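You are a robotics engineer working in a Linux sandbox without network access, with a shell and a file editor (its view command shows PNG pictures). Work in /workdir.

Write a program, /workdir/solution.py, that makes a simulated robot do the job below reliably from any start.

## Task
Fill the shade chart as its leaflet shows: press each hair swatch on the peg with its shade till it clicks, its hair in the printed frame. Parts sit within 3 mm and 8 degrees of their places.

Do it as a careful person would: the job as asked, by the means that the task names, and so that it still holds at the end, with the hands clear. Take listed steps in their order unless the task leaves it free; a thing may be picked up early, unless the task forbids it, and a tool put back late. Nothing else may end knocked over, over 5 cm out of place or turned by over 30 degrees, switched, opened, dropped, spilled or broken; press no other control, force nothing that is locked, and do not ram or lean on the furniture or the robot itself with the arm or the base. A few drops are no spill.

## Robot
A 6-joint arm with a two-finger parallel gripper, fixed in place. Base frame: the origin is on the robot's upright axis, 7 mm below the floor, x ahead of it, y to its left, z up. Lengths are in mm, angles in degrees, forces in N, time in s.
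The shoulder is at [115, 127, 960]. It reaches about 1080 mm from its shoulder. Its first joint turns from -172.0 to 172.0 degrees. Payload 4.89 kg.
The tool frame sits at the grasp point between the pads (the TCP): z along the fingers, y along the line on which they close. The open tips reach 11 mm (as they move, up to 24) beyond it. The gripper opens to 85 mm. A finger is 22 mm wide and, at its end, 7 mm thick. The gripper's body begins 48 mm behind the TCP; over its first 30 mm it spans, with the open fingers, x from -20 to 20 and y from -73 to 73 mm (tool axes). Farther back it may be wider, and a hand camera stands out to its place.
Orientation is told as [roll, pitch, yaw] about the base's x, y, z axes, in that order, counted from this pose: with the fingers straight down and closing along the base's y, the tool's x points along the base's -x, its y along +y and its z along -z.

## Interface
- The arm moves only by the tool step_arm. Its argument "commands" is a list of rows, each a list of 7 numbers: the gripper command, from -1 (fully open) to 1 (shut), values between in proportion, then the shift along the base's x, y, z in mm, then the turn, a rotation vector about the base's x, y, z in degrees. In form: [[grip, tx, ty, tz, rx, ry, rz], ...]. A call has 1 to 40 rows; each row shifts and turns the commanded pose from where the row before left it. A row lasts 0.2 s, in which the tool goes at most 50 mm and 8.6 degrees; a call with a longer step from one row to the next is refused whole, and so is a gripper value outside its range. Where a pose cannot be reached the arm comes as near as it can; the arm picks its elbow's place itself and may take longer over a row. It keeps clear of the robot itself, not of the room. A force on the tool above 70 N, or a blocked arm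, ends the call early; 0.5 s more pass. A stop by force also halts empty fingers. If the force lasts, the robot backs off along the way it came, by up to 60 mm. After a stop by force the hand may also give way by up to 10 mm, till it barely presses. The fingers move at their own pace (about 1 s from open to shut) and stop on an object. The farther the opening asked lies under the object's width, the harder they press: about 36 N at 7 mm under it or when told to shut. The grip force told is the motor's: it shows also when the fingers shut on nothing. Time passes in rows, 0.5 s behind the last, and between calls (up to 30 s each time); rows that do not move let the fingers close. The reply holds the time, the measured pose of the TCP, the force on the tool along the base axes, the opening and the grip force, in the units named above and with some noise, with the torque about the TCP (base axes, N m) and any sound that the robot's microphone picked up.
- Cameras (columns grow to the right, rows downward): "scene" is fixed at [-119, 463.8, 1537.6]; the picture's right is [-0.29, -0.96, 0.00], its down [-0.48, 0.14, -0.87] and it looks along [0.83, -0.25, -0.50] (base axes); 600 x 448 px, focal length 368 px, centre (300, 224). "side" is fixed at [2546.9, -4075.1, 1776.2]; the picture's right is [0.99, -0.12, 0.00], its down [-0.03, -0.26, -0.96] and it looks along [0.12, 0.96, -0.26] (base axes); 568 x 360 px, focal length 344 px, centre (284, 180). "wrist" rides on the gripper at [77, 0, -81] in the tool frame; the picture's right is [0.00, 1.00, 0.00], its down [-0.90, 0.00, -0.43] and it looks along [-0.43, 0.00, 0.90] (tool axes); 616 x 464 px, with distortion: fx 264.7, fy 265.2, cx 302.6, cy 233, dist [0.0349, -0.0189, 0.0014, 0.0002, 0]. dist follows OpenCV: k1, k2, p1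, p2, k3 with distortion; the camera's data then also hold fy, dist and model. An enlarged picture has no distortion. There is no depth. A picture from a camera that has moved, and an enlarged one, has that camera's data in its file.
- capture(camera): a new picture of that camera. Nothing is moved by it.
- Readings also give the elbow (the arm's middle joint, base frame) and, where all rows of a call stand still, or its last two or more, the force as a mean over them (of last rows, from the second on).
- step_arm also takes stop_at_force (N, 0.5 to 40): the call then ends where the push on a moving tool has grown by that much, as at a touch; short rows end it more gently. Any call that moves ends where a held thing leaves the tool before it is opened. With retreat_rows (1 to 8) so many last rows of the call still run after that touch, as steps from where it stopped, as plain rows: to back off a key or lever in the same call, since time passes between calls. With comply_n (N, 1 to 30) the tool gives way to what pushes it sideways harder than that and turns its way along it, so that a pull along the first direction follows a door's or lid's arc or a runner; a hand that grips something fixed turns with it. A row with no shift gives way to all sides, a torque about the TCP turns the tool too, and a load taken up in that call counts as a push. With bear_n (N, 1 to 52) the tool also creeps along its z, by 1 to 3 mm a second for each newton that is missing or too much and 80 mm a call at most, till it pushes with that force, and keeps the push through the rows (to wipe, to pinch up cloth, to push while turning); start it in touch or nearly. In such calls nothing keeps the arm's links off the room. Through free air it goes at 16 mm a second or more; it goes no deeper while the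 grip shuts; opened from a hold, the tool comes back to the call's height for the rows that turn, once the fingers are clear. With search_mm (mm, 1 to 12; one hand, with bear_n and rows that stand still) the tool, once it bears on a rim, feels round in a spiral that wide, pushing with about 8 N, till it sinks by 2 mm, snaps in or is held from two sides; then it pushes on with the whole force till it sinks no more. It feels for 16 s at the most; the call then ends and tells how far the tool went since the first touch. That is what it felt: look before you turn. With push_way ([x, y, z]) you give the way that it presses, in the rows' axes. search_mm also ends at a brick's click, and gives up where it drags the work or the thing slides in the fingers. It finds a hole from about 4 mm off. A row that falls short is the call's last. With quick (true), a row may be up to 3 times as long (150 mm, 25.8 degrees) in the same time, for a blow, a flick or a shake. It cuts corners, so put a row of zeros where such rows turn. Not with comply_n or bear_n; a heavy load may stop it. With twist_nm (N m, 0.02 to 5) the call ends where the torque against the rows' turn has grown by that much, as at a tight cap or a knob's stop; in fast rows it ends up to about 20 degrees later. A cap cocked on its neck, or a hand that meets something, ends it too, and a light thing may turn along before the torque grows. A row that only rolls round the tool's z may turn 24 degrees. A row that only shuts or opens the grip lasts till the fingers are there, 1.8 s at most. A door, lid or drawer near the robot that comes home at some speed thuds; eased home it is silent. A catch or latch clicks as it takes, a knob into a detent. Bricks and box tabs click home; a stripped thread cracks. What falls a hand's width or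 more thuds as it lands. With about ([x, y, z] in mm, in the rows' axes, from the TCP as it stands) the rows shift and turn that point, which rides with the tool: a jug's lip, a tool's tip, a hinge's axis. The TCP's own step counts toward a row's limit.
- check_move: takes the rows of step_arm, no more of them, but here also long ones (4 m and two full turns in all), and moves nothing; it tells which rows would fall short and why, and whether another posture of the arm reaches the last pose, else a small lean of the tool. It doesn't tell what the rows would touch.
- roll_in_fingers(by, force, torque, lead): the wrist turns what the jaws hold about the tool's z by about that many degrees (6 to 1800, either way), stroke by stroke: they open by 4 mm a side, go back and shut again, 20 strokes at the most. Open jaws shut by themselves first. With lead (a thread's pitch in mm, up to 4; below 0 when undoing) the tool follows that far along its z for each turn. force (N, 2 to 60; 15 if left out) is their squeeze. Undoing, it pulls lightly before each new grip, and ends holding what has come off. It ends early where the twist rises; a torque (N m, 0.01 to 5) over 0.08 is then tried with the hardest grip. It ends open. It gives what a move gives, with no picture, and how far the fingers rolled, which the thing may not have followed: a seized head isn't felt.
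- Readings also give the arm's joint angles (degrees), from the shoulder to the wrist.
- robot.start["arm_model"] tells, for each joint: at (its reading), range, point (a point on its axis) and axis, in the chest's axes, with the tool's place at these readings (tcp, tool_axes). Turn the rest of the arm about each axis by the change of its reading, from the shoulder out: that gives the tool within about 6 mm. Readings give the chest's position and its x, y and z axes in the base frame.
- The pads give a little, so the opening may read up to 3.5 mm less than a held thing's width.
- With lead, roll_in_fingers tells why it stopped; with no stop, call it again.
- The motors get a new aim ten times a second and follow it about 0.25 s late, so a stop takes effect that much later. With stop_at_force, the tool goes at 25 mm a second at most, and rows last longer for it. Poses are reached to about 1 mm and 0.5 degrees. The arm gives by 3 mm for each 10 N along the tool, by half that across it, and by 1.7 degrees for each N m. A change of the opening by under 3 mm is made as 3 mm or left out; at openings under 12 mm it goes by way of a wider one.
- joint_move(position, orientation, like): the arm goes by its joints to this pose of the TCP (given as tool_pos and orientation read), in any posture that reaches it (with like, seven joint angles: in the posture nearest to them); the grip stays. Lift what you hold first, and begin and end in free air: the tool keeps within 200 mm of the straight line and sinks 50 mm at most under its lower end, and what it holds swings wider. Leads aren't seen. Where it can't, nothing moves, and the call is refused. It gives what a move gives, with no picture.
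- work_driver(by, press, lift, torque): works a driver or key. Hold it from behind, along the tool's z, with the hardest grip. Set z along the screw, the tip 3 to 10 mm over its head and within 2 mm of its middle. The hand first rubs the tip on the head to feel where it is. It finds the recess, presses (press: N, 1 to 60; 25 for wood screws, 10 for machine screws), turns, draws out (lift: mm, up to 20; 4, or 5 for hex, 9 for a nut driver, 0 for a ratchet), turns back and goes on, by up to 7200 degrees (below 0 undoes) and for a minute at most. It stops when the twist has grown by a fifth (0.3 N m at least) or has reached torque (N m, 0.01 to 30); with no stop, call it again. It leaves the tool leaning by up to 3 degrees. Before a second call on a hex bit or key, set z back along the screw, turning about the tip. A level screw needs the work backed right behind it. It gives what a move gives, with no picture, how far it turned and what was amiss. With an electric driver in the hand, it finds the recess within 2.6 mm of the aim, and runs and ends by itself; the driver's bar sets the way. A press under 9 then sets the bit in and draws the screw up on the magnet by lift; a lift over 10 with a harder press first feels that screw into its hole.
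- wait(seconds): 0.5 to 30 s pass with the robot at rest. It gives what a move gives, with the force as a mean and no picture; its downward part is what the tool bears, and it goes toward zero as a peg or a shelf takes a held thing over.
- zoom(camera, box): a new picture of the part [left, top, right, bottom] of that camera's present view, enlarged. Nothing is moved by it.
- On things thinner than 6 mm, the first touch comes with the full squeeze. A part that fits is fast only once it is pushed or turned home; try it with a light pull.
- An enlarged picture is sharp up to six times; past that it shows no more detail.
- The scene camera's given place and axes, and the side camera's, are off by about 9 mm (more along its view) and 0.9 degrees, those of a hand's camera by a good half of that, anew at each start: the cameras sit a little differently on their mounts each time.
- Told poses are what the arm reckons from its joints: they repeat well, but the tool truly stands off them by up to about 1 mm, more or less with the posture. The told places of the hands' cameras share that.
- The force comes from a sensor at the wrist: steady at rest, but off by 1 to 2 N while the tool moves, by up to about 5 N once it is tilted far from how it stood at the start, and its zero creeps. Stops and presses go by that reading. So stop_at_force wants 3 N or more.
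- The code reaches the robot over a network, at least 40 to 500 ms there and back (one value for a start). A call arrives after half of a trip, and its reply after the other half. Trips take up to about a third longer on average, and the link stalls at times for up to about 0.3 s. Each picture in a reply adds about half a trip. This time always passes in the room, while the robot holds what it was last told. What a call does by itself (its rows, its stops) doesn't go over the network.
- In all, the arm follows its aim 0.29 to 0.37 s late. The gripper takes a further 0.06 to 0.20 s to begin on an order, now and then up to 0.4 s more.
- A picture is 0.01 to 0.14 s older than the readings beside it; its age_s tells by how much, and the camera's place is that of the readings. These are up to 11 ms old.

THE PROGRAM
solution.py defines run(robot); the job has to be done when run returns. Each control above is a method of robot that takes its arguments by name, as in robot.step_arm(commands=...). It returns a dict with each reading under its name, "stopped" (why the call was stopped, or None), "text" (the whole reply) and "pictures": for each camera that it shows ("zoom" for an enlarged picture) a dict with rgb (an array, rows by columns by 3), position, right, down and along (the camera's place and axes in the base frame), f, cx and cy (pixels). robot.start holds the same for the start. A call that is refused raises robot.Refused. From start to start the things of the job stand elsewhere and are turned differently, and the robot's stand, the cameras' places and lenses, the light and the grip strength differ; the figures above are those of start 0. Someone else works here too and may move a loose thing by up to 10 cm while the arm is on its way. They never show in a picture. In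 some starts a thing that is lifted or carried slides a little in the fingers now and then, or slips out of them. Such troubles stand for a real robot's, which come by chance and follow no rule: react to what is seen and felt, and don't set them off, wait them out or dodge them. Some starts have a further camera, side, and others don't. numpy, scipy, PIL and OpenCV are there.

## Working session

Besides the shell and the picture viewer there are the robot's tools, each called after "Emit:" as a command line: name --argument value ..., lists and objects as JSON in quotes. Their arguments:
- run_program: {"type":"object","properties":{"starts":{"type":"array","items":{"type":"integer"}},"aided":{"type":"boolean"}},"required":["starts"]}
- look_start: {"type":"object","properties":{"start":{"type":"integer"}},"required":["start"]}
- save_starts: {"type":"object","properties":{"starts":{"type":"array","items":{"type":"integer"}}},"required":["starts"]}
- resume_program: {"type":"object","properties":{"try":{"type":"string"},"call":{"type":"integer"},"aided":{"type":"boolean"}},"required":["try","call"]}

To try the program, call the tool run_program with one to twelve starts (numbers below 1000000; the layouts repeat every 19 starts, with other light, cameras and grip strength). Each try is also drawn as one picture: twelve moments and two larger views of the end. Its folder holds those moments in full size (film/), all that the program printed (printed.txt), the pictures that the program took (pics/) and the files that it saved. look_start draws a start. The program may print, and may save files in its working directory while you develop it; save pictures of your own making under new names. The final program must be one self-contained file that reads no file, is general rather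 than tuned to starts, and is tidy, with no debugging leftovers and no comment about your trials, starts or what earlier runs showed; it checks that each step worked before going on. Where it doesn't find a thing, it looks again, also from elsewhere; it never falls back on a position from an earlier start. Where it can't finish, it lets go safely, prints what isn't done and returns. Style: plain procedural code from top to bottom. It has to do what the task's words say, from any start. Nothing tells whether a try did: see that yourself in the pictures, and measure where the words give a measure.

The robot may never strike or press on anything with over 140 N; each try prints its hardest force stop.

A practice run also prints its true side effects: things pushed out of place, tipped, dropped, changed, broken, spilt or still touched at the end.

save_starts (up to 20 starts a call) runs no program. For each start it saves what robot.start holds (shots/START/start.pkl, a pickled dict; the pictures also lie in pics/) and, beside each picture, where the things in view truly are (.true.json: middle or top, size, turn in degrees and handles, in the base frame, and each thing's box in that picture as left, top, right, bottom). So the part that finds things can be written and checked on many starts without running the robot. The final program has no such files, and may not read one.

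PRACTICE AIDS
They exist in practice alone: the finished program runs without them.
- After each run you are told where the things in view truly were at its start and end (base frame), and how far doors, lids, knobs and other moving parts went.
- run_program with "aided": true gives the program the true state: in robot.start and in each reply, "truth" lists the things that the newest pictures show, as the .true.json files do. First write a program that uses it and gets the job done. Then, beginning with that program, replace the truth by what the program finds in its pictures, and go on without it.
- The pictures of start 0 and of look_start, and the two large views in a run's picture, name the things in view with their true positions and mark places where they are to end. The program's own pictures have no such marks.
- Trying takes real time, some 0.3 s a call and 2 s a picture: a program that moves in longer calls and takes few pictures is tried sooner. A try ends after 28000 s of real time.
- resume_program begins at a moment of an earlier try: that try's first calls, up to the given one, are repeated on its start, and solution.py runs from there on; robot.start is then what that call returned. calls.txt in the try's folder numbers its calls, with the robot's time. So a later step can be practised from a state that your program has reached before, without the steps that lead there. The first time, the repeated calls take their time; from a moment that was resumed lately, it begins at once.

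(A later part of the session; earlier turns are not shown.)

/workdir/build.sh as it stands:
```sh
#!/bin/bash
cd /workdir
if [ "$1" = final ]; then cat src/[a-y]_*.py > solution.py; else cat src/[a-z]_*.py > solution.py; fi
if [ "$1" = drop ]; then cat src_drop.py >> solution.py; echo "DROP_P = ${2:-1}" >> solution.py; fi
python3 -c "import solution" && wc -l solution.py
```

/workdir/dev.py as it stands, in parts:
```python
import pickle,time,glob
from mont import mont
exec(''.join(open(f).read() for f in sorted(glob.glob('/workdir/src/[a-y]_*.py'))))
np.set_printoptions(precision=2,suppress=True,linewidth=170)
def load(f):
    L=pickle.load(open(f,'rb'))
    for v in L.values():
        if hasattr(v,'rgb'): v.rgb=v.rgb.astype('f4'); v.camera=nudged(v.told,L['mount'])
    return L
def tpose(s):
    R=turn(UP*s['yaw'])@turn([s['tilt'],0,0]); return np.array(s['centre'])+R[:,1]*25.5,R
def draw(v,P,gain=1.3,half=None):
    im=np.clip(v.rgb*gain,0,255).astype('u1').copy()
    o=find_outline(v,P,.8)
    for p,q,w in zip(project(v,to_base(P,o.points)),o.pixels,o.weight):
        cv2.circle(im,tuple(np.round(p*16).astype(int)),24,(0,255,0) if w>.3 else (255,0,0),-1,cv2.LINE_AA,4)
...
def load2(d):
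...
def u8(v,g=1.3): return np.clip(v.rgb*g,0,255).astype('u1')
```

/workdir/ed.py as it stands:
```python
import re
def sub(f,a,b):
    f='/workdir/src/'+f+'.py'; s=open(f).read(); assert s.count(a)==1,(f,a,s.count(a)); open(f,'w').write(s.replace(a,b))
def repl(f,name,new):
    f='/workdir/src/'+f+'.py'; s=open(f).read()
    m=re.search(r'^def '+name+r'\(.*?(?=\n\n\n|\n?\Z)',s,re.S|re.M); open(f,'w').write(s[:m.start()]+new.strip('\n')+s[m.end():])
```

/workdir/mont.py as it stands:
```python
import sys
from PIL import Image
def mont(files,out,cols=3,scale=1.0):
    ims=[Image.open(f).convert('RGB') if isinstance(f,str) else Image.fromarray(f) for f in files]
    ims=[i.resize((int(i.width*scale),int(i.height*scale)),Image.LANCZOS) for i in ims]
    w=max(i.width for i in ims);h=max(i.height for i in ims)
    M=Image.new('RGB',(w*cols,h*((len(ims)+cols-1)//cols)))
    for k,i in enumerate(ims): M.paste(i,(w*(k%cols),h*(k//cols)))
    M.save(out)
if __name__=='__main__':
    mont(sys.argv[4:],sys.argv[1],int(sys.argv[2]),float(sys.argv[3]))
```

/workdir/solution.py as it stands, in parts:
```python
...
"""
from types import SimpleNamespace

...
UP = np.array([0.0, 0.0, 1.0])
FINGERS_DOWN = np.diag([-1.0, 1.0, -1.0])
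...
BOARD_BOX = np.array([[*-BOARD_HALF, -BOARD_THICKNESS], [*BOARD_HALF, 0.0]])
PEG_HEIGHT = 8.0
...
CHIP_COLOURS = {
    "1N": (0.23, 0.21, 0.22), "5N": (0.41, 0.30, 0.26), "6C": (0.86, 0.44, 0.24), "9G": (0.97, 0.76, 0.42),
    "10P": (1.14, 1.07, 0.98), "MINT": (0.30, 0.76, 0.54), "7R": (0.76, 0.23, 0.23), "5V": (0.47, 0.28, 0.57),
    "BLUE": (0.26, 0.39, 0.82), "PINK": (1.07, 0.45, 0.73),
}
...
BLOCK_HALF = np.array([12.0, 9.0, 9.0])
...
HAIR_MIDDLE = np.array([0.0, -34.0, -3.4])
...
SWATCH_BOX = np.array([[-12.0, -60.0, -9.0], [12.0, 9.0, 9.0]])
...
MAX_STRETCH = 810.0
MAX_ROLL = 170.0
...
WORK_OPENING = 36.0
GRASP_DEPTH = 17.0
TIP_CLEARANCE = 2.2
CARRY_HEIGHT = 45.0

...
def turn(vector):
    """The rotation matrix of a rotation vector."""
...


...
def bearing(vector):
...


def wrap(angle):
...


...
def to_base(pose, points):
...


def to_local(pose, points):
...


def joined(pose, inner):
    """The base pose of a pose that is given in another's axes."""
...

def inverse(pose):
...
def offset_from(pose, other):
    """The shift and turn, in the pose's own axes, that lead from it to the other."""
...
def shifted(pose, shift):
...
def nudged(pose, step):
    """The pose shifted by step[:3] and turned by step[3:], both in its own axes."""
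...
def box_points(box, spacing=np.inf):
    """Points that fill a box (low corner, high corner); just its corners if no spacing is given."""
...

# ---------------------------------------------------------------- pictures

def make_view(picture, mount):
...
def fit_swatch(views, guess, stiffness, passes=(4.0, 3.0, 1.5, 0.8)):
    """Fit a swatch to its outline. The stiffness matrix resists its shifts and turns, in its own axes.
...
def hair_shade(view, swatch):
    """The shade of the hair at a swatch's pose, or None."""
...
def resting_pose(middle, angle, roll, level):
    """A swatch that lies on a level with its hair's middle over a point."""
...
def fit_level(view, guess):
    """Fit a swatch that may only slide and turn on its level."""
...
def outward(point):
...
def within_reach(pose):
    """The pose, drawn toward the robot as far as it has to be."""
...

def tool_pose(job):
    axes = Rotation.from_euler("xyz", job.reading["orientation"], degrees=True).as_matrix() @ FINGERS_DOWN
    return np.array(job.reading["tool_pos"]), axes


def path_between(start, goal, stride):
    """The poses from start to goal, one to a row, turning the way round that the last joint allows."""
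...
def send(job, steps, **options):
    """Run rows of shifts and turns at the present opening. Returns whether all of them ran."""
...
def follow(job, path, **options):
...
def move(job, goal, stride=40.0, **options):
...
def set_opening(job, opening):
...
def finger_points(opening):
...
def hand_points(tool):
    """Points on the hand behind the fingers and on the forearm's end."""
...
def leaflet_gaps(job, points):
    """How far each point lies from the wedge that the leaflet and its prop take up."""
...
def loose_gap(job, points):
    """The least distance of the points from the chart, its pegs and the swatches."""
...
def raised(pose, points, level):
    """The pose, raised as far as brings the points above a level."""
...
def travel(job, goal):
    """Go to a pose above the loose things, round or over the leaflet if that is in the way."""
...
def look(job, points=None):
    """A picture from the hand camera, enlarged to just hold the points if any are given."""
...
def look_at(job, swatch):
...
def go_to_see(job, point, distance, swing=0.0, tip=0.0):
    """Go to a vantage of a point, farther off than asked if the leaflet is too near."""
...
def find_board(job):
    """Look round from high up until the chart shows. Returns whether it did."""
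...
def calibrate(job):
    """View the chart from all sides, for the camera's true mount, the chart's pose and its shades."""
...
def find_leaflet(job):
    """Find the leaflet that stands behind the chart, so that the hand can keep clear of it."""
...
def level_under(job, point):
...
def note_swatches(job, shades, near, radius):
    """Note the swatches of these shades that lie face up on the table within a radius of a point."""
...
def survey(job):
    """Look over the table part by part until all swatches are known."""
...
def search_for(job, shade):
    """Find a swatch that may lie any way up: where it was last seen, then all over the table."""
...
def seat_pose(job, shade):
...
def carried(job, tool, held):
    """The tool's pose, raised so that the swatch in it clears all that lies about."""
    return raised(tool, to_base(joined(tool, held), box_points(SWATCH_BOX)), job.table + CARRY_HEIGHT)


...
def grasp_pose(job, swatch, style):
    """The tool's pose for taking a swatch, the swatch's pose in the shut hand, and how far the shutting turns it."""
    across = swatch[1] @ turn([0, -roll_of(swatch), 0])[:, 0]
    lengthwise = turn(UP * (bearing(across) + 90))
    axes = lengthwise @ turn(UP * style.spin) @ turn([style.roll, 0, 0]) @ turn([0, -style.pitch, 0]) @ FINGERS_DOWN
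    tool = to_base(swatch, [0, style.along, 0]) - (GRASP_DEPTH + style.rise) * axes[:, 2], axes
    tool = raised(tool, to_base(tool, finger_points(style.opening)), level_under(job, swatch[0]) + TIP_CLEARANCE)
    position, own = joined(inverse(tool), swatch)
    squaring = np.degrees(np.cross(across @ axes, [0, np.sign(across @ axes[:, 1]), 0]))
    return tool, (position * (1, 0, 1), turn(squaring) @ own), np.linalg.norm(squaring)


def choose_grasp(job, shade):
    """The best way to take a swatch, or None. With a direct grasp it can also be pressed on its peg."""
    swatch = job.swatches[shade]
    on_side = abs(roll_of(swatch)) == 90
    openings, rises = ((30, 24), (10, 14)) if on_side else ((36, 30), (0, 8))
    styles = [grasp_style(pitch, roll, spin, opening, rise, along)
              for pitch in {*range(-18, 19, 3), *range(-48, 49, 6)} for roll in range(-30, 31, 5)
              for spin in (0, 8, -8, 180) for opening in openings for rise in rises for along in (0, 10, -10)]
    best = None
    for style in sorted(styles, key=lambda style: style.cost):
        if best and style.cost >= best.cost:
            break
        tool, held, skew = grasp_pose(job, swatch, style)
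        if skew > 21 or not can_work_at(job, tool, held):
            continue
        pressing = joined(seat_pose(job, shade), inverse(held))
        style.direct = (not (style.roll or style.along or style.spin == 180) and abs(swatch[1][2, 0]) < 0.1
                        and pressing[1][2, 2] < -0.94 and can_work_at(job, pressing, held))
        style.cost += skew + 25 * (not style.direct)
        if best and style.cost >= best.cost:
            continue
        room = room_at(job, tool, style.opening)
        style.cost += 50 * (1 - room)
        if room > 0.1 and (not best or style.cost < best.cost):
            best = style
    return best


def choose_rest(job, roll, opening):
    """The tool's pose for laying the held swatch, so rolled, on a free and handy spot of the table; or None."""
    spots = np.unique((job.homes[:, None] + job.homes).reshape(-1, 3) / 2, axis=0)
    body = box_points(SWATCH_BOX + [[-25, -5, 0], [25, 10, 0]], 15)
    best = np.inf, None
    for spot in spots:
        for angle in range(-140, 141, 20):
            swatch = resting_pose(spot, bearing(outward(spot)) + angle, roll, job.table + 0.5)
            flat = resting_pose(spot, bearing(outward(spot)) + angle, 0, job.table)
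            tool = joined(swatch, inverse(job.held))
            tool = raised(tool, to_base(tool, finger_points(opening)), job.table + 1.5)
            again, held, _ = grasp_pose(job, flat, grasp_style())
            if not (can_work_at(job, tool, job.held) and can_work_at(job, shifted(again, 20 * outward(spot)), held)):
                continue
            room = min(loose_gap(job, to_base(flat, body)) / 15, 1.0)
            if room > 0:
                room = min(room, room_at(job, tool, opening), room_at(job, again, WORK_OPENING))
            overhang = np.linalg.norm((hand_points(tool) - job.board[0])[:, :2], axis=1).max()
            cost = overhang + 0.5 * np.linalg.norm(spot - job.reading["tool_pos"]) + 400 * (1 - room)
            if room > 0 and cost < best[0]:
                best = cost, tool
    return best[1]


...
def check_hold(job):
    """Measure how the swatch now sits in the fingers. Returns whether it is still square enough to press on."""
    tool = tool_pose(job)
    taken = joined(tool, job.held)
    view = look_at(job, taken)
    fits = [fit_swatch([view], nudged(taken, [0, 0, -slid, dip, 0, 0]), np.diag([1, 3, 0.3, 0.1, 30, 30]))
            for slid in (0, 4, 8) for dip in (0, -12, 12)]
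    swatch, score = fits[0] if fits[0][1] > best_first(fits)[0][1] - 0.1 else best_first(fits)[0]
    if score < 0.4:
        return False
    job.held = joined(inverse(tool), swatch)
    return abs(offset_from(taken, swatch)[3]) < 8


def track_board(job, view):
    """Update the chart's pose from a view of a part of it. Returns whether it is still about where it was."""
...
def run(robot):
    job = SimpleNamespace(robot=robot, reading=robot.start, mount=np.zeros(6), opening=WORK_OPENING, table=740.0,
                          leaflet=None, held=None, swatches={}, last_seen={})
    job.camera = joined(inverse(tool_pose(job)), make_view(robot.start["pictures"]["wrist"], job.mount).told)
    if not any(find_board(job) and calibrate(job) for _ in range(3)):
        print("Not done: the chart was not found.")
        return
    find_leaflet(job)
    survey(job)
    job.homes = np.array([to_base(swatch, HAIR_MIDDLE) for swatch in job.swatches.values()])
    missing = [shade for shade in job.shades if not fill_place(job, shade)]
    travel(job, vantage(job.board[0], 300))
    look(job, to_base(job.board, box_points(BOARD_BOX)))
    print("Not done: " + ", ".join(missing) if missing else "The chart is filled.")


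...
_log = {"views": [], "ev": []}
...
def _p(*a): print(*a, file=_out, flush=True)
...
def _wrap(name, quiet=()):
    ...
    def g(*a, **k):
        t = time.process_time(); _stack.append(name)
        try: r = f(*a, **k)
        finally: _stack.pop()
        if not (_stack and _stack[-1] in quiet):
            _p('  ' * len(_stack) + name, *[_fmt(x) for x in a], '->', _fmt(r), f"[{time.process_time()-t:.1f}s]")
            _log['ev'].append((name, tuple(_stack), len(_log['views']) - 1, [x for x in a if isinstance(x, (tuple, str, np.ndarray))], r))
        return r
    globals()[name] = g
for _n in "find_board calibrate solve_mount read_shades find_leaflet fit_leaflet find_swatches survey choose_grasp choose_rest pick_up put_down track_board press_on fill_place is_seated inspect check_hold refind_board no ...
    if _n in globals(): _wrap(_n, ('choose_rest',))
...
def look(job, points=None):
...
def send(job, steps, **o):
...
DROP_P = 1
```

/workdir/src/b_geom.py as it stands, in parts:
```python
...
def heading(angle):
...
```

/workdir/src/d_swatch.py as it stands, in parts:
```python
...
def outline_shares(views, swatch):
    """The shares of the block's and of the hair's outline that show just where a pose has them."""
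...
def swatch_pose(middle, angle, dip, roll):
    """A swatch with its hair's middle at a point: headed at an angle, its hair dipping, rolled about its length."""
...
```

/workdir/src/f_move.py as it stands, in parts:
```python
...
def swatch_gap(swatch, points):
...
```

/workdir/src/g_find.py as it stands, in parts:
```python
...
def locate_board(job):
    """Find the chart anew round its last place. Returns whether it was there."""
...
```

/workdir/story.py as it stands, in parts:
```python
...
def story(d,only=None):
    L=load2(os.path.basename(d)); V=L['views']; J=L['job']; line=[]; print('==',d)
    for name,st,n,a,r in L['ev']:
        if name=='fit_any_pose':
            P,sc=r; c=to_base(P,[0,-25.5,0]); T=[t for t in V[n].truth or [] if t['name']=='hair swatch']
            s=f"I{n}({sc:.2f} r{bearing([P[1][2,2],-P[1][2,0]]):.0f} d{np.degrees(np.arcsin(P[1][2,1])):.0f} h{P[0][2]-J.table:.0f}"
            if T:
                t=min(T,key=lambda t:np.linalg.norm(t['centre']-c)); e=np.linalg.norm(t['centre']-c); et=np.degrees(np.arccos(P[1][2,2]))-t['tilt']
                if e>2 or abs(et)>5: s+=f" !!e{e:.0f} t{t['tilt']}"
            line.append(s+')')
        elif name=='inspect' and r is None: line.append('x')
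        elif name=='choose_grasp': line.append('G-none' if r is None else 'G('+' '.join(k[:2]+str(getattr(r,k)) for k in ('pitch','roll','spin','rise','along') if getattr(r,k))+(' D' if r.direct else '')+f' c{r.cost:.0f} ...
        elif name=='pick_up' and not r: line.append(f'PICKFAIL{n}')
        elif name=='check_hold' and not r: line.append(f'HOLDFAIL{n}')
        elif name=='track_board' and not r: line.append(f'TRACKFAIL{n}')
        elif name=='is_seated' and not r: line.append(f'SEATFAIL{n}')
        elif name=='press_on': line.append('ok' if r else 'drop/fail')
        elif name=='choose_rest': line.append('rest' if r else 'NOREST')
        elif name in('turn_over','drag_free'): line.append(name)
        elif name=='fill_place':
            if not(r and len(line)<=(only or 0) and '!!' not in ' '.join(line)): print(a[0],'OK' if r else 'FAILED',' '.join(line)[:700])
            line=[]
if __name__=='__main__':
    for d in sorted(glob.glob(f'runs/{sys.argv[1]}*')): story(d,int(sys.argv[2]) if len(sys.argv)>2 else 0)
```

```bash
cd /workdir && cat > src/h_work.py <<'EOF'


# ---------------------------------------------------------------- planning

def roll_of(swatch):
    """The side that a swatch lies on most nearly: 0 is face up, 90 or -90 on its side, -180 face down."""
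    return int(wrap(90 * round(bearing([swatch[1][2, 2], -swatch[1][2, 0]]) / 90)))


def is_on_peg(job, shade, swatch):
    offset = offset_from(seat_pose(job, shade), swatch)
    return np.hypot(*offset[:2]) < 3 and offset[2] < PEG_HEIGHT - 2 and np.linalg.norm(offset[3:]) < 8


def carried(job, tool, held):
    """The tool's pose, raised so that the swatch in it clears all that lies about."""
    return raised(tool, to_base(joined(tool, held), box_points(SWATCH_BOX)), job.table + CARRY_HEIGHT)


def can_reach(tools):
    return all(stretch < MAX_STRETCH and abs(last) < MAX_ROLL for stretch, _, last in map(arm_posture, tools))


def can_work_at(job, tool, held):
    return can_reach([tool, carried(job, tool, held)])


def room_at(job, tool, opening):
    """How much room the hand has at a pose, to shut from an opening too, as a share of what is ample."""
    fingers = to_base(tool, np.vstack([finger_points(opening), finger_points(26 if opening > 26 else 20)]))
    room = min(loose_gap(job, fingers) / 3, leaflet_gaps(job, fingers).min() / 10, 1.0)
    if room <= 0:
        return room
    hand = hand_points(tool)
    return min(room, (loose_gap(job, hand) - 3) / 10, (leaflet_gaps(job, hand).min() - 3) / 20,
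               (hand[:, 2].min() - job.table - 3) / 15)


def grasp_style(pitch=0, roll=0, spin=0, rise=0, along=0, opening=WORK_OPENING):
    """A way to take a swatch: the tool's angles, how far above and beyond the block's middle, and the opening."""
    return SimpleNamespace(pitch=pitch, roll=roll, spin=spin, rise=rise, along=along, opening=opening)


def grasp_styles(on_side):
    """All ways to take a swatch, each with a cost for how awkward it is; the plainest first."""
    if on_side:
        holds = [(spin, rise, along, 18) for spin in (0, 8, -8, 180)
                 for rise, along in ((10, 0), (14, 0), (10, 10), (10, -10), (0, -34))]
    else:
        holds = [(spin, rise, along, 24) for spin in (0, 8, -8, 180)
                 for rise, along in ((0, 0), (8, 0), (10.5, 0), (0, 10), (0, -10), (8, 10), (8, -10), (0, -34))]
        holds += [(90, 10.5, 0, 18), (-90, 10.5, 0, 18)]
    styles = []
    for pitch, roll, (spin, rise, along, width), play in product(PITCHES, range(-30, 31, 5), holds, (12, 6)):
        lean = abs(pitch) + 1.5 * abs(roll)
        if lean <= 40 or (rise, along) == holds[0][1:3]:
            cost = lean + min(abs(spin), 9) + 12 - play + rise + abs(along) + rise * abs(along) / 8
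            styles.append((cost, grasp_style(pitch, roll, spin, rise, along, width + play)))
    return sorted(styles, key=lambda entry: entry[0])


def grasp_pose(job, swatch, style):
    """The tool's pose for taking a swatch, the swatch's pose in the shut hand, and how far the shutting turns it."""
    across = swatch[1] @ turn([0, -roll_of(swatch), 0])[:, 0]
    angles = bearing(across) + 90 + style.spin, style.roll, -style.pitch
    axes = Rotation.from_euler("ZXY", angles, degrees=True).as_matrix() @ FINGERS_DOWN
    tool = to_base(swatch, [0, style.along, 0]) - (GRASP_DEPTH + style.rise) * axes[:, 2], axes
    tool = raised(tool, to_base(tool, finger_points(style.opening)), level_under(job, tool[0]) + TIP_CLEARANCE)
    position, own = joined(inverse(tool), swatch)
    gripped = own[:, np.abs(own[1]).argmax()]
    squaring = np.degrees(np.cross(gripped, [0, np.sign(gripped[1]), 0]))
    return tool, (position * (1, 0, 1), turn(squaring) @ own), np.linalg.norm(squaring)


def choose_grasp(job, shade, swatch, failed):
    """The best way to take a swatch, or None. With a direct grasp it can also be pressed on its peg."""
    least, best = np.inf, None
    for cost, style in grasp_styles(abs(roll_of(swatch)) == 90):
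        if cost >= least:
            break
        tool, held, skew = grasp_pose(job, swatch, style)
        if skew > 21 or not can_work_at(job, tool, held):
            continue
        pressing = joined(seat_pose(job, shade), inverse(held))
        style.direct = (style.roll == style.along == 0 and abs(style.spin) < 90 and style.rise < 10
                        and abs(swatch[1][2, 0]) < 0.1 and pressing[1][2, 2] < -0.94
                        and can_work_at(job, pressing, held))
        cost += skew + 25 * (not style.direct) + 15 * failed.count((abs(style.spin) == 90, style.along))
        if cost < least:
            room = min(room_at(job, tool, style.opening),
                       swatch_gap(swatch, to_base(tool, finger_points(style.opening))) / 3)
            if room > 0.1 and cost + 50 * (1 - room) < least:
                least, best = cost + 50 * (1 - room), style
    return best


def turning_arc(job, swatch):
    """The tool's poses for a quarter turn of a swatch about its block's width, starting over the hair."""
    return [grasp_pose(job, swatch, grasp_style(pitch, rise=10))[0] for pitch in np.linspace(38, -52, 16)]


def turning_room(job, swatch):
    ends = turning_arc(job, swatch)[::5]
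    return min(room_at(job, tool, WORK_OPENING) for tool in ends) if can_reach(ends) else 0.0


def rest_room(job, spot, angle, face_down):
    """How much room there is to work on a swatch that lies on a spot of the table."""
    flat = resting_pose(spot, angle, 0, job.table)
    room = min(loose_gap(job, to_base(flat, box_points(SWATCH_BOX + [[-25, -5, 0], [25, 10, 0]], 15))) / 15, 1.0)
    if room <= 0:
        return room
    if face_down:
        return min(room, *(turning_room(job, shifted(flat, out * outward(spot))) for out in (0, 20)))
    tool, held, _ = grasp_pose(job, flat, grasp_style())
    return min(room, room_at(job, tool, WORK_OPENING)) * can_work_at(job, shifted(tool, 20 * outward(spot)), held)


def choose_rest(job, roll, opening):
    """The tool's pose for laying the held swatch, so rolled, on a free and handy spot of the table; or None."""
    options = []
    for spot, swing in product(job.rests, range(-180, 180, 20)):
        angle = bearing(outward(spot)) + swing
        tool = joined(resting_pose(spot, angle, roll, job.table + 0.5), inverse(job.held))
        tool = raised(tool, to_base(tool, finger_points(opening)), job.table + 1.5)
        overhang = np.linalg.norm((hand_points(tool) - job.board[0])[:, :2], axis=1).max()
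        options.append((overhang + 0.5 * np.linalg.norm(spot - job.reading["tool_pos"]), tool, spot, angle))
    least, best = np.inf, None
    for cost, tool, spot, angle in sorted(options, key=lambda option: option[0]):
        if cost < least and can_work_at(job, tool, job.held):
            room = min(room_at(job, tool, opening), rest_room(job, spot, angle, abs(roll) == 180))
            if room > 0 and cost + 400 * (1 - room) < least:
                least, best = cost + 400 * (1 - room), tool
    return best


# ---------------------------------------------------------------- handling

def is_holding(job):
    return job.opening == 0 and 7.0 < job.reading["width"] < 30.0


def let_go(job, play=12.0):
    """Open the fingers a little and draw them away."""
    if is_holding(job):
        set_opening(job, job.reading["width"] + play)
    job.held = None
    move(job, within_reach(nudged(tool_pose(job), [0, 0, -30, 0, 0, 0])), 10)
    job.opening = WORK_OPENING
    move(job, within_reach(shifted(tool_pose(job), UP * 35)))


def lift(job):
    return is_holding(job) and move(job, carried(job, tool_pose(job), job.held), 15) and is_holding(job)


def hover_over(job, shade, swatch, style):
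    """Go close above a swatch and look at it once more. Returns its pose, or None if it is not there."""
    job.opening = style.opening
    tool = grasp_pose(job, swatch, style)[0]
    behind = min(to_local(tool, to_base(swatch, box_points(SWATCH_BOX)))[:, 0].min() + 15, 0)
    hover = nudged(tool, [behind, 0, -65, 0, 0, 0])
    if not travel(job, within_reach(raised(hover, to_base(hover, finger_points(style.opening)), job.table + 60))):
        return None
    view = look_at(job, swatch)
    swatch, score = fit_level(view, swatch)
    return swatch if score > 0.6 and hair_shade(view, job.board, swatch) == shade else None


def grip_at(job, tool):
    """Feel forward to a pose and shut the fingers. Returns whether they hold something."""
    if move(job, tool, 4, stop_at_force=6):
        set_opening(job, 0)
    return is_holding(job)


def take(job, swatch, style):
    tool, held, _ = grasp_pose(job, swatch, style)
    if not (move(job, within_reach(nudged(tool, [0, 0, -32, 0, 0, 0])), 20) and grip_at(job, tool)):
        return False
    job.held = shifted(held, to_local(tool_pose(job), tool[0]) * (1, 0, 1))
    return True


def lower_here(job):
    """Bring the held swatch straight down until it touches."""
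    tool = tool_pose(job)
    move(job, shifted(tool, UP * (job.table + 20 - tool[0][2])), 3, stop_at_force=4)


def put_aside(job, roll):
    """Bring the held swatch down on a free spot. One that lay on its side is tilted so that it will tip face up."""
    for lean in (roll * 42 / 90, roll) if abs(roll) == 90 else (roll,):
        tool = choose_rest(job, lean, round(job.reading["width"]) + 8)
        if tool:
            if travel(job, carried(job, tool, job.held)) and move(job, shifted(tool, 8 * UP), 5, stop_at_force=4):
                move(job, tool, 2, stop_at_force=4)
            return
    lower_here(job)


def turn_over(job, swatch):
    """Turn a swatch that lies face down: first on to the back of its block, then, with a new grip, face up."""
    arc = turning_arc(job, swatch)
    standing = swatch[0], turn(-90 * arc[0][1][:, 1] * -1) @ swatch[1]
    move(job, nudged(arc[0], [0, 0, -32, 0, 0, 0]), 20)
    for stroke in range(2):
        if not (grip_at(job, arc[0]) and follow(job, [tool_pose(job)] + [shifted(pose, 8 * UP) for pose in arc])):
            return
        move(job, shifted(arc[-1], -2 * UP), 1, stop_at_force=4)
        set_opening(job, WORK_OPENING)
        if stroke == 0:
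            if fit_level(look_at(job, standing), standing)[1] < 0.0:
                return
            follow(job, [tool_pose(job)] + [nudged(pose, [0, 0, -8, 0, 0, 0]) for pose in arc[::-1]])


def check_hold(job):
    """Measure how the swatch now sits in the fingers. Returns whether it is still square enough to press on."""
    tool = tool_pose(job)
    taken = joined(tool, job.held)
    view = look_at(job, taken)
    swatch, _ = fit_swatch([view], taken, np.diag([1, 3, 0.3, 0.1, 30, 30]))
    if outline_shares([view], swatch)[1] < 0.55:
        return False
    job.held = joined(inverse(tool), swatch)
    return abs(offset_from(taken, swatch)[3]) < 8


def bring_to_peg(job, shade):
    """Carry the held swatch to just above its peg. Returns whether it got there."""
    for _ in range(2):
        seat = seat_pose(job, shade)
        if not (travel(job, carried(job, joined(seat, inverse(job.held)), job.held)) and check_hold(job)):
            return False
        if track_board(job, look(job, to_base(seat, [[-120, -65, -9], [120, -65, -9], [0, -10, -9]])), job.board):
            axes = tool_pose(job)[1]
            axes = turn(UP * wrap(bearing(job.board[1][:, 0]) - bearing(axes @ job.held[1][:, 0]))) @ axes
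            above = seat_pose(job, shade)[0] - axes @ job.held[0] + UP * (PEG_HEIGHT + 1.5)
            move(job, (above, axes), 5, stop_at_force=5)
            return is_holding(job) and np.linalg.norm(job.reading["tool_pos"] - above) < 6
        if not locate_board(job):
            break
    return False


def height_over_seat(job, shade):
    return joined(tool_pose(job), job.held)[0][2] - seat_pose(job, shade)[0][2]


def press_home(job, shade):
    """Press the held swatch down on its peg, harder if it does not click. Returns whether it went home."""
    send(job, np.zeros((10, 6)), bear_n=35, search_mm=3, push_way=[0, 0, -1])
    clicked = "heard" in job.reading["text"]
    if not clicked and is_holding(job) and height_over_seat(job, shade) < PEG_HEIGHT - 2:
        send(job, np.zeros((15, 6)), bear_n=50, push_way=[0, 0, -1])
        clicked = "heard" in job.reading["text"]
    return is_holding(job) and height_over_seat(job, shade) < (PEG_HEIGHT if clicked else 1.0)


def handle(job, shade, swatch, style):
    """Press the gripped swatch on its peg if the grasp allows it, and else lay it where it can be taken better."""
    if is_on_peg(job, shade, swatch) or (style.direct and lift(job) and bring_to_peg(job, shade)):
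        if press_home(job, shade):
            job.pressed.add(shade)
        # A swatch that may be fast on its peg is not lifted, since the chart would come up with it.
        if shade in job.pressed or height_over_seat(job, shade) < PEG_HEIGHT - 2:
            return
    if lift(job):
        put_aside(job, roll_of(swatch))


def shows_seated(job, view, shade):
    swatch, score = fit_level(view, seat_pose(job, shade))
    return score > 0.7 and is_on_peg(job, shade, swatch) and hair_shade(view, job.board, swatch) == shade


# ---------------------------------------------------------------- the job

def fill_place(job, shade):
    """Get one swatch on its peg. Returns whether it is seen to sit there."""
    failed = []
    for _ in range(10):
        swatch = job.loose.pop(shade, None) or search_for(job, shade)
        if not swatch:
            return False
        job.last_seen[shade] = swatch[0]
        if shade in job.pressed and locate_board(job) and is_on_peg(job, shade, swatch):
            return True
        job.pressed.discard(shade)
        turning = roll_of(swatch) == -180 and turning_room(job, swatch) > 0 and swatch[0][2] < job.table + 14
        style = grasp_style(38, rise=10) if turning else choose_grasp(job, shade, swatch, failed)
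        if not style:
            job.loose[shade] = swatch
            return False
        swatch = hover_over(job, shade, swatch, style)
        if not swatch:
            continue
        if turning:
            turn_over(job, swatch)
            let_go(job)
        elif take(job, swatch, style):
            handle(job, shade, swatch, style)
            job.last_seen[shade] = joined(tool_pose(job), job.held)[0]
            let_go(job)
        else:
            failed.append((abs(style.spin) == 90, style.along))
            let_go(job)
            go_to_see(job, swatch[0], 330)
            note_swatches(job, list(job.loose), swatch[0], 100)
        if shade in job.pressed and shows_seated(job, look_at(job, seat_pose(job, shade)), shade):
            return True
    return False


def fill_chart(job):
    """Fill the places in the leaflet's order, check the whole chart, and go over what is amiss once more."""
    for _ in range(3):
        for shade in job.shades:
            if shade not in job.seated and fill_place(job, shade):
                job.seated.add(shade)
        if not locate_board(job):
            job.seated.clear()
            return
        go_to_see(job, job.board[0], 330)
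        view = look(job, to_base(job.board, box_points(BOARD_BOX)))
        job.seated = {shade for shade in job.seated if shows_seated(job, view, shade)}
        if len(job.seated) == len(job.shades):
            return


def run(robot):
    job = SimpleNamespace(robot=robot, reading=robot.start, mount=np.zeros(6), opening=WORK_OPENING, table=740.0,
                          leaflet=None, held=None, loose={}, last_seen={}, pressed=set(), seated=set())
    job.camera = joined(inverse(tool_pose(job)), make_view(robot.start["pictures"]["wrist"], job.mount).told)
    try:
        if any(find_board(job) and calibrate(job) for _ in range(3)):
            find_leaflet(job)
            survey(job)
            homes = [to_base(swatch, HAIR_MIDDLE) for swatch in job.loose.values()]
            job.rests = [(a + b) / 2 for a, b in combinations_with_replacement(homes, 2)]
            fill_chart(job)
        else:
            print("The chart was not found.")
    except robot.Refused as refusal:
        print("A call was refused:", refusal)
        if is_holding(job):
            lower_here(job)
        let_go(job)
    missing = [shade for shade in CHIP_COLOURS if shade not in job.seated]
    print("Not done: " + ", ".join(missing) if missing else "The chart is filled.")
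EOF
python3 - <<'EOF'
from ed import *
sub('a_head','from types import','from itertools import combinations_with_replacement, product\nfrom types import')
sub('a_head','TIP_CLEARANCE = 2.2\n','PITCHES = sorted({*range(-18, 19, 3), *range(-48, 49, 6)})\nTIP_CLEARANCE = 2.2\n')
sub('h_work','def let_go(job, play=12.0):','def let_go(job):')
sub('h_work','job.reading["width"] + play','round(job.reading["width"]) + RELEASE_PLAY')
sub('h_work','round(job.reading["width"]) + 8','round(job.reading["width"]) + RELEASE_PLAY')
sub('a_head','GRASP_DEPTH','RELEASE_PLAY = 8\nGRASP_DEPTH')
sub('z_debug','find_swatches survey choose_grasp choose_rest pick_up put_down track_board press_on fill_place is_seated inspect check_hold refind_board note_swatches search_for fit_any_pose turn_over drag_free','survey choose_grasp choose_rest hover_over take lift put_aside track_board bring_to_peg press_home fill_place shows_seated inspect check_hold locate_board note_swatches search_for fit_any_pose turn_over drag_free')
sub('z_debug',"[x for x in a if isinstance(x, (tuple, str, np.ndarray))]","[x for x in a if isinstance(x, (tuple, str, np.ndarray, float, int))]")
EOF
cat > src_drop.py <<'EOF'


# ---- development only: open the fingers on the way, to practise recovery
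_rng = np.random.default_rng(int(time.time()))
_dropped = set()
_bring = bring_to_peg
def bring_to_peg(job, shade):
    if shade not in _dropped and _rng.random() < DROP_P:
        _dropped.add(shade)
        goal = carried(job, joined(seat_pose(job, shade), inverse(job.held)), job.held)
        path = path_between(tool_pose(job), goal, 10.0)
        k = min(len(path) - 1, int(len(path) * _rng.uniform(0.4, 1.2)))
        if travel(job, within_reach(shifted(path[k], _rng.normal(0, 3, 3) * (1, 1, 0)))):
            set_opening(job, 50); set_opening(job, 0)
            _p('    * DROPPED', shade, to_local(job.board, job.reading['tool_pos']), 'call', _calls[0])
            _log['ev'].append(('DROP', (), len(_log['views']) - 1, [], _calls[0]))
        return False
    return _bring(job, shade)
EOF
cat > src_exp.py <<'EOF'


# ---- development only: force particular grasps, and turn swatches face down
_done = set()
_choose = choose_grasp
_forced = {'1N': grasp_style(along=-34), '5N': grasp_style(spin=90, rise=10.5, opening=30), '6C': grasp_style(rise=10.5), '9G': grasp_style(along=-34, spin=180)}
def choose_grasp(job, shade, swatch, failed):
    if shade in _forced and shade not in _done:
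        st = _forced[shade]; st.direct = False
        t, h, _ = grasp_pose(job, swatch, st)
        if can_work_at(job, t, h) and room_at(job, t, st.opening) > 0.5:
            _done.add(shade); _p('FORCED', shade, vars(st)); return st
    return _choose(job, shade, swatch, failed)
_fill = fill_place
def fill_place(job, shade):
    if shade in ('10P', 'MINT', '7R'):
        sw = job.loose.pop(shade); st = _choose(job, shade, sw, []); sw = hover_over(job, shade, sw, st)
        if sw and take(job, sw, st) and lift(job):
            global rest_room
            rr = rest_room; rest_room = lambda j, s, a, f: rr(j, s, a, True)
            put_aside(job, 0); rest_room = rr
            job.last_seen[shade] = joined(tool_pose(job), job.held)[0]; let_go(job)
            sw = search_for(job, shade); _p('ROOM', turning_room(job, sw))
            sw = hover_over(job, shade, sw, grasp_style(38, rise=10))
            if sw: turn_over(job, sw); let_go(job)
    elif shade not in _forced: raise ValueError('end')
    return _fill(job, shade)
EOF
sed -i 's/^python3 -c/if [ "$1" = exp ]; then cat src_exp.py >> solution.py; fi\npython3 -c/' build.sh
python3 - <<'EOF'
s=open('/workdir/story.py').read()
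a=s.index("        elif name=='choose_grasp'"); b=s.index("        elif name=='fill_place'")
s=s[:a]+'''        elif name=='choose_grasp': line.append('G-none' if r is None else 'G('+' '.join(k[:2]+str(getattr(r,k)) for k in ('pitch','roll','spin','rise','along') if getattr(r,k))+(' D' if r.direct else '')+')')
        elif name in('hover_over','take','check_hold','track_board','shows_seated','bring_to_peg','locate_board','search_for') and not r: line.append(f'{name.upper()}-FAIL{n}')
        elif name=='lift' and not r and not (line and line[-1].startswith('drop')): line.append(f'LIFT-FAIL{n}')
        elif name=='press_home': line.append('ok' if r else 'PRESSFAIL')
        elif name=='DROP': line.append(f'drop@{r}')
        elif name=='choose_rest': line.append('rest' if r else 'NOREST')
        elif name in('turn_over','drag_free'): line.append(name)
'''+s[b:]
s=s.replace("if __name__","    if line: print('END',' '.join(line)[:700])\nif __name__")
open('/workdir/story.py','w').write(s)
EOF
./build.sh exp; python3 - <<'EOF'
from dev import *
J=SimpleNamespace(board=(np.array([0,0,754.]),np.eye(3)),table=740.)
sw=resting_pose(np.array([500,300,0.]),0,-180,740)
arc=turning_arc(J,sw); print(sw[0],arc[0],arc[-1]); print(joined(arc[-1],joined(inverse(arc[0]),sw))); print(turn(90*arc[0][1][:,1])@sw[1]); print(len(grasp_styles(0)),len(grasp_styles(1)))
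EOF
```

```text
1376 solution.py
[534.07 300.   750.43] (array([517.45, 300.  , 771.7 ]), array([[-0.79, -0.  ,  0.62],
       [-0.  ,  1.  ,  0.  ],
       [-0.62,  0.  , -0.79]])) (array([555.35, 300.  , 767.05]), array([[-0.62, -0.  , -0.79],
       [-0.  ,  1.  , -0.  ],
       [ 0.79,  0.  , -0.62]]))
(array([534.07, 300.  , 750.43]), array([[-0.  ,  0.17, -0.98],
       [ 1.  ,  0.  , -0.  ],
       [-0.  , -0.98, -0.17]]))
[[-0.    0.17 -0.98]
 [ 1.    0.   -0.  ]
 [-0.   -0.98 -0.17]]
9652 6264
```

Emit:
run_program --starts '[3]' --aided true

```text
start 3: the program ran to its end; ended at 987 s after 461 calls; force stops 0; side effects: none; picture: runs/015_start3/film.png
truly, at the start (base frame, mm): shade chart board middle [242.0, 680.0, 751.0], turned 7.0 degrees; hair swatch middle [535.0, 815.0, 748.0], turned 153.0 degrees; hair swatch middle [438.0, 770.0, 748.0], turned -148.0 degrees; hair swatch middle [79.0, 493.0, 748.0], turned 156.0 degrees; hair swatch middle [459.0, 631.0, 748.0], turned 124.0 degrees; hair swatch middle [557.0, 612.0, 748.0], turned 108.0 degrees; hair swatch middle [19.0, 594.0, 748.0], turned 100.0 degrees; hair swatch middle [380.0, 524.0, 748.0], turned 65.0 degrees; hair swatch middle [216.0, 496.0, 748.0], turned 144.0 degrees
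truly, at the end (base frame, mm): shade chart board middle [244.0, 676.0, 751.0], turned 8.0 degrees; hair swatch middle [139.0, 699.0, 763.0], turned 7.0 degrees; hair swatch middle [189.0, 706.0, 763.0], turned 8.0 degrees; hair swatch middle [239.0, 712.0, 763.0], turned 8.0 degrees; hair swatch middle [289.0, 719.0, 763.0], turned 8.0 degrees; hair swatch middle [338.0, 726.0, 763.0], turned 8.0 degrees; hair swatch middle [152.0, 604.0, 763.0], turned 7.0 degrees; hair swatch middle [202.0, 611.0, 763.0], turned 8.0 degrees; hair swatch middle [19.0, 594.0, 748.0], turned 100.0 degrees; hair swatch middle [380.0, 524.0, 748.0], turned 65.0 degrees; hair swatch middle [216.0, 496.0, 748.0], turned 144.0 degrees; shade chart leaflet middle [218.0, 935.0, 872.0], turned 6.0 degrees
Traceback (most recent call last):
  File "solution.py", line 1345, in run
    try: _run(_Proxy(robot))
         ~~~~^^^^^^^^^^^^^^^
  File "solution.py", line 1277, in run
    fill_chart(job)
    ~~~~~~~~~~^^^^^
  File "solution.py", line 1255, in fill_chart
    if shade not in job.seated and fill_place(job, shade):
                                   ~~~~~~~~~~^^^^^^^^^^^^
  File "solution.py", line 1375, in fill_place
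    elif shade not in _forced: raise ValueError('end')
                               ^^^^^^^^^^^^^^^^^^^^^^^
ValueError: end
```

```bash
cd /workdir && python3 story.py 015; grep -E "FORCED|ROOM|turn_over" -B3 runs/015_start3/out.txt | grep -E "FORCED|ROOM|turn_over|^ *\*|fit_level" | cut -c1-230 | head -60; python3 - <<'EOF'
from dev import *
L=load2('015_start3'); V=L['views']
ims=[]
for name,st,n,a,r in L['ev']:
    if name=='fit_level' and st[-1]=='turn_over': ims+= [u8(V[n-1]),draw(V[n],r[0]),u8(V[n+2])]
mont(ims,'pics/to.png',6,.45)
EOF
```

```text
== runs/015_start3
1N OK G(pi-3 D) ok
5N OK rest I38(0.98 r-0 d2 h9) G( D) ok
6C OK rest I46(0.96 r-0 d1 h9) G( D) BRING_TO_PEG-FAIL47 LIFT-FAIL47 I50(0.76 r-91 d2 h26) G(ri10) rest I54(0.98 r-0 d2 h10) G( D) ok
9G OK rest I62(1.00 r-0 d2 h9) G( D) ok
10P OK G( D) rest I70(0.99 r0 d1 h9) turn_over I75(0.97 r179 d12 h11) G() rest I79(0.98 r-180 d12 h10) turn_over I84(0.97 r-0 d1 h9) G( D) ok
MINT OK G( D) rest I92(0.99 r0 d2 h9) turn_over I97(1.00 r180 d13 h10) G() rest I101(0.98 r-180 d12 h10) turn_over I106(1.00 r-0 d2 h9) G( D) ok
7R OK G( D) rest I114(0.97 r-0 d1 h9) turn_over I119(0.99 r-179 d12 h11) turn_over I124(0.98 r-0 d1 h9) G( D) ok
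FORCED 5N {'pitch': 0, 'roll': 0, 'spin': 90, 'rise': 10.5, 'along': 0, 'opening': 30, 'direct': False}
FORCED 6C {'pitch': 0, 'roll': 0, 'spin': 0, 'rise': 10.5, 'along': 0, 'opening': 36.0, 'direct': False}
FORCED 9G {'pitch': 0, 'roll': 0, 'spin': 180, 'rise': 0, 'along': -34, 'opening': 36.0, 'direct': False}
ROOM 1.0
  * call 219 451.9 [473.8, 581.6, 767.9] [0.0, 52.1, -82.5] [2.3, -2.8, 1.9] 24.0 40.2 ["stopped in row 10: the force on the tool changed by as much as was asked; the commanded pose now lies on the row's line, as far along as the 
  fit_level view72 <[470.4 603.4 749.2] y-83.1 up[-0.   -1.    0.03]> -> (<[470.9 602.3 749.2] y-82.2 up[ 0.   -1.    0.02]>, 0.79) [0.0s]
  * call 226 468.5 [473.8, 582.0, 765.5] [-0.1, 52.3, -82.4] [2.9, -2.8, 1.8] 24.0 39.7 ["stopped in row 11: the force on the tool changed by as much as was asked; the commanded pose now lies on the row's line, as far along as the
turn_over  <[470.4 603.4 749.2] y-82.7 up[-0.01  0.03  1.  ]> -> None [0.1s]
    * call 260 552.3 [474.6, 581.6, 767.6] [-0.2, 51.9, -81.6] [2.4, -2.3, 2.0] 24.0 39.3 ["stopped in row 11: the force on the tool changed by as much as was asked; the commanded pose now lies on the row's line, as far along as t
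    fit_level view81 <[471.4 602.1 750. ] y-81.8 up[ 0.   -0.98 -0.2 ]> -> (<[472.4 600.7 750. ] y-82.2 up[ 0.   -0.98 -0.2 ]>, 0.00) [0.0s]
  turn_over  <[471.4 602.1 750. ] y-81.4 up[ 0.01  0.2  -0.98]> -> None [0.1s]
ROOM 1.0
  fit_level view94 <[468.3 676.3 749.3] y-58.3 up[ 0.   -1.    0.03]> -> (<[469.3 676.5 749.2] y-57.5 up[-0.   -1.    0.03]>, 0.82) [0.0s]
  * call 320 689.8 [480.0, 658.6, 764.7] [-0.1, 51.9, -58.2] [3.5, -2.6, 1.9] 24.0 40.2 ["stopped in row 11: the force on the tool changed by as much as was asked; the commanded pose now lies on the row's line, as far along as the
turn_over  <[468.3 676.3 749.3] y-58.1 up[-0.    0.03  1.  ]> -> None [0.1s]
    * call 354 766.8 [478.1, 660.4, 767.0] [0.1, 51.9, -58.3] [3.0, -2.2, 2.2] 24.0 39.8 ["stopped in row 11: the force on the tool changed by as much as was asked; the commanded pose now lies on the row's line, as far along as th
    fit_level view103 <[467.4 678.7 750.4] y-58.7 up[-0.   -0.98 -0.22]> -> (<[467.  680.2 750.4] y-59.0 up[-0.   -0.98 -0.22]>, 0.00) [0.0s]
  turn_over  <[467.4 678.7 750.4] y-58.4 up[ 0.01  0.22 -0.98]> -> None [0.1s]
ROOM 1.0
  fit_level view116 <[-36.3 680.6 748.7] y156.0 up[-0.   -1.    0.02]> -> (<[-36.  682.  748.7] y154.6 up[ 0.   -1.    0.02]>, 0.86) [0.0s]
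  * call 414 887.5 [-54.7, 689.4, 764.8] [0.1, 51.9, 155.3] [-1.1, 1.6, -0.9] 24.0 40.0 ["stopped in row 11: the force on the tool changed by as much as was asked; the commanded pose now lies on the row's line, as far along as the
turn_over  <[-36.3 680.6 748.7] y155.6 up[0.01 0.02 1.  ]> -> None [0.1s]
    * call 430 924.3 [-20.1, 673.2, 767.2] [0.3, 52.2, -23.8] [2.2, -1.7, 2.3] 24.0 39.6 ["stopped in row 11: the force on the tool changed by as much as was asked; the commanded pose now lies on the row's line, as far along as th
    fit_level view121 <[-39.4 682.  750.7] y-24.7 up[ 0.   -0.98 -0.21]> -> (<[-37.6 680.4 750.7] y-20.9 up[-0.   -0.98 -0.21]>, 0.54) [0.0s]
    * call 437 940.4 [-19.5, 673.0, 767.5] [0.1, 52.3, -24.2] [3.0, -1.7, 2.2] 24.0 39.1 ["stopped in row 11: the force on the tool changed by as much as was asked; the commanded pose now lies on the row's line, as far along as th
  turn_over  <[-39.4 682.  750.7] y-24.1 up[ 0.01  0.21 -0.98]> -> None [0.1s]
```

View /workdir/pics/to.png

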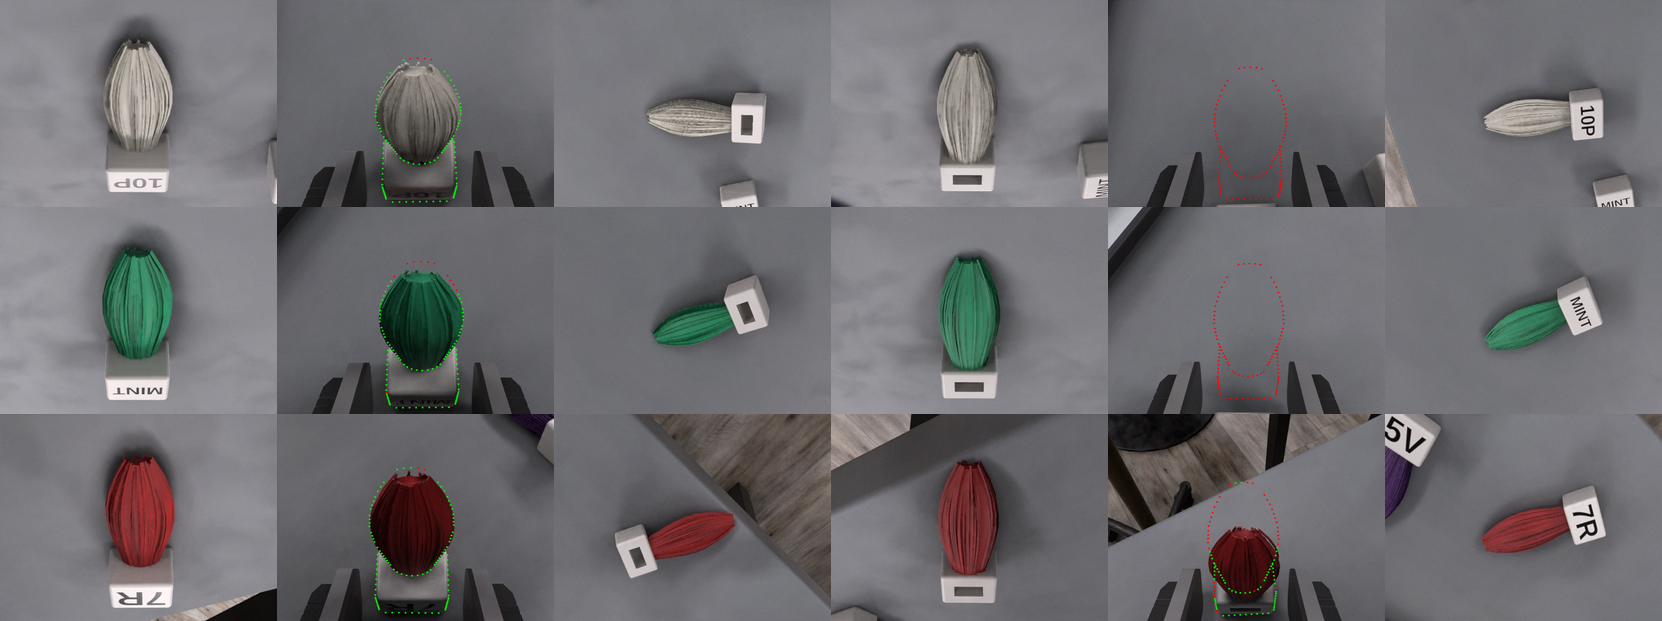

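```bash
cd /workdir && python3 - <<'EOF'
from ed import *
sub('h_work','''    standing = swatch[0], turn(-90 * arc[0][1][:, 1] * -1) @ swatch[1]
''','''    upright = swatch_pose(swatch[0], bearing(swatch[1][:, 1]), -90, 180)[1]
    standing = np.append(swatch[0][:2], job.table + BLOCK_HALF[1]), upright
''')
sub('h_work','standing)[1] < 0.0','standing)[1] < 0.55')
sub('h_work','''        angle = bearing(outward(spot)) + swing
        tool = joined''','''        angle = bearing(outward(rest)) + swing
        spot = rest - 20 * heading(angle)
        tool = joined''')
sub('h_work','for spot, swing in product(job.rests','for rest, swing in product(job.rests')
sub('h_work','homes = [to_base(swatch, HAIR_MIDDLE) for','homes = [to_base(swatch, SWATCH_BOX.mean(axis=0)) for')
EOF
./build.sh final
```

```text
1288 solution.py
```

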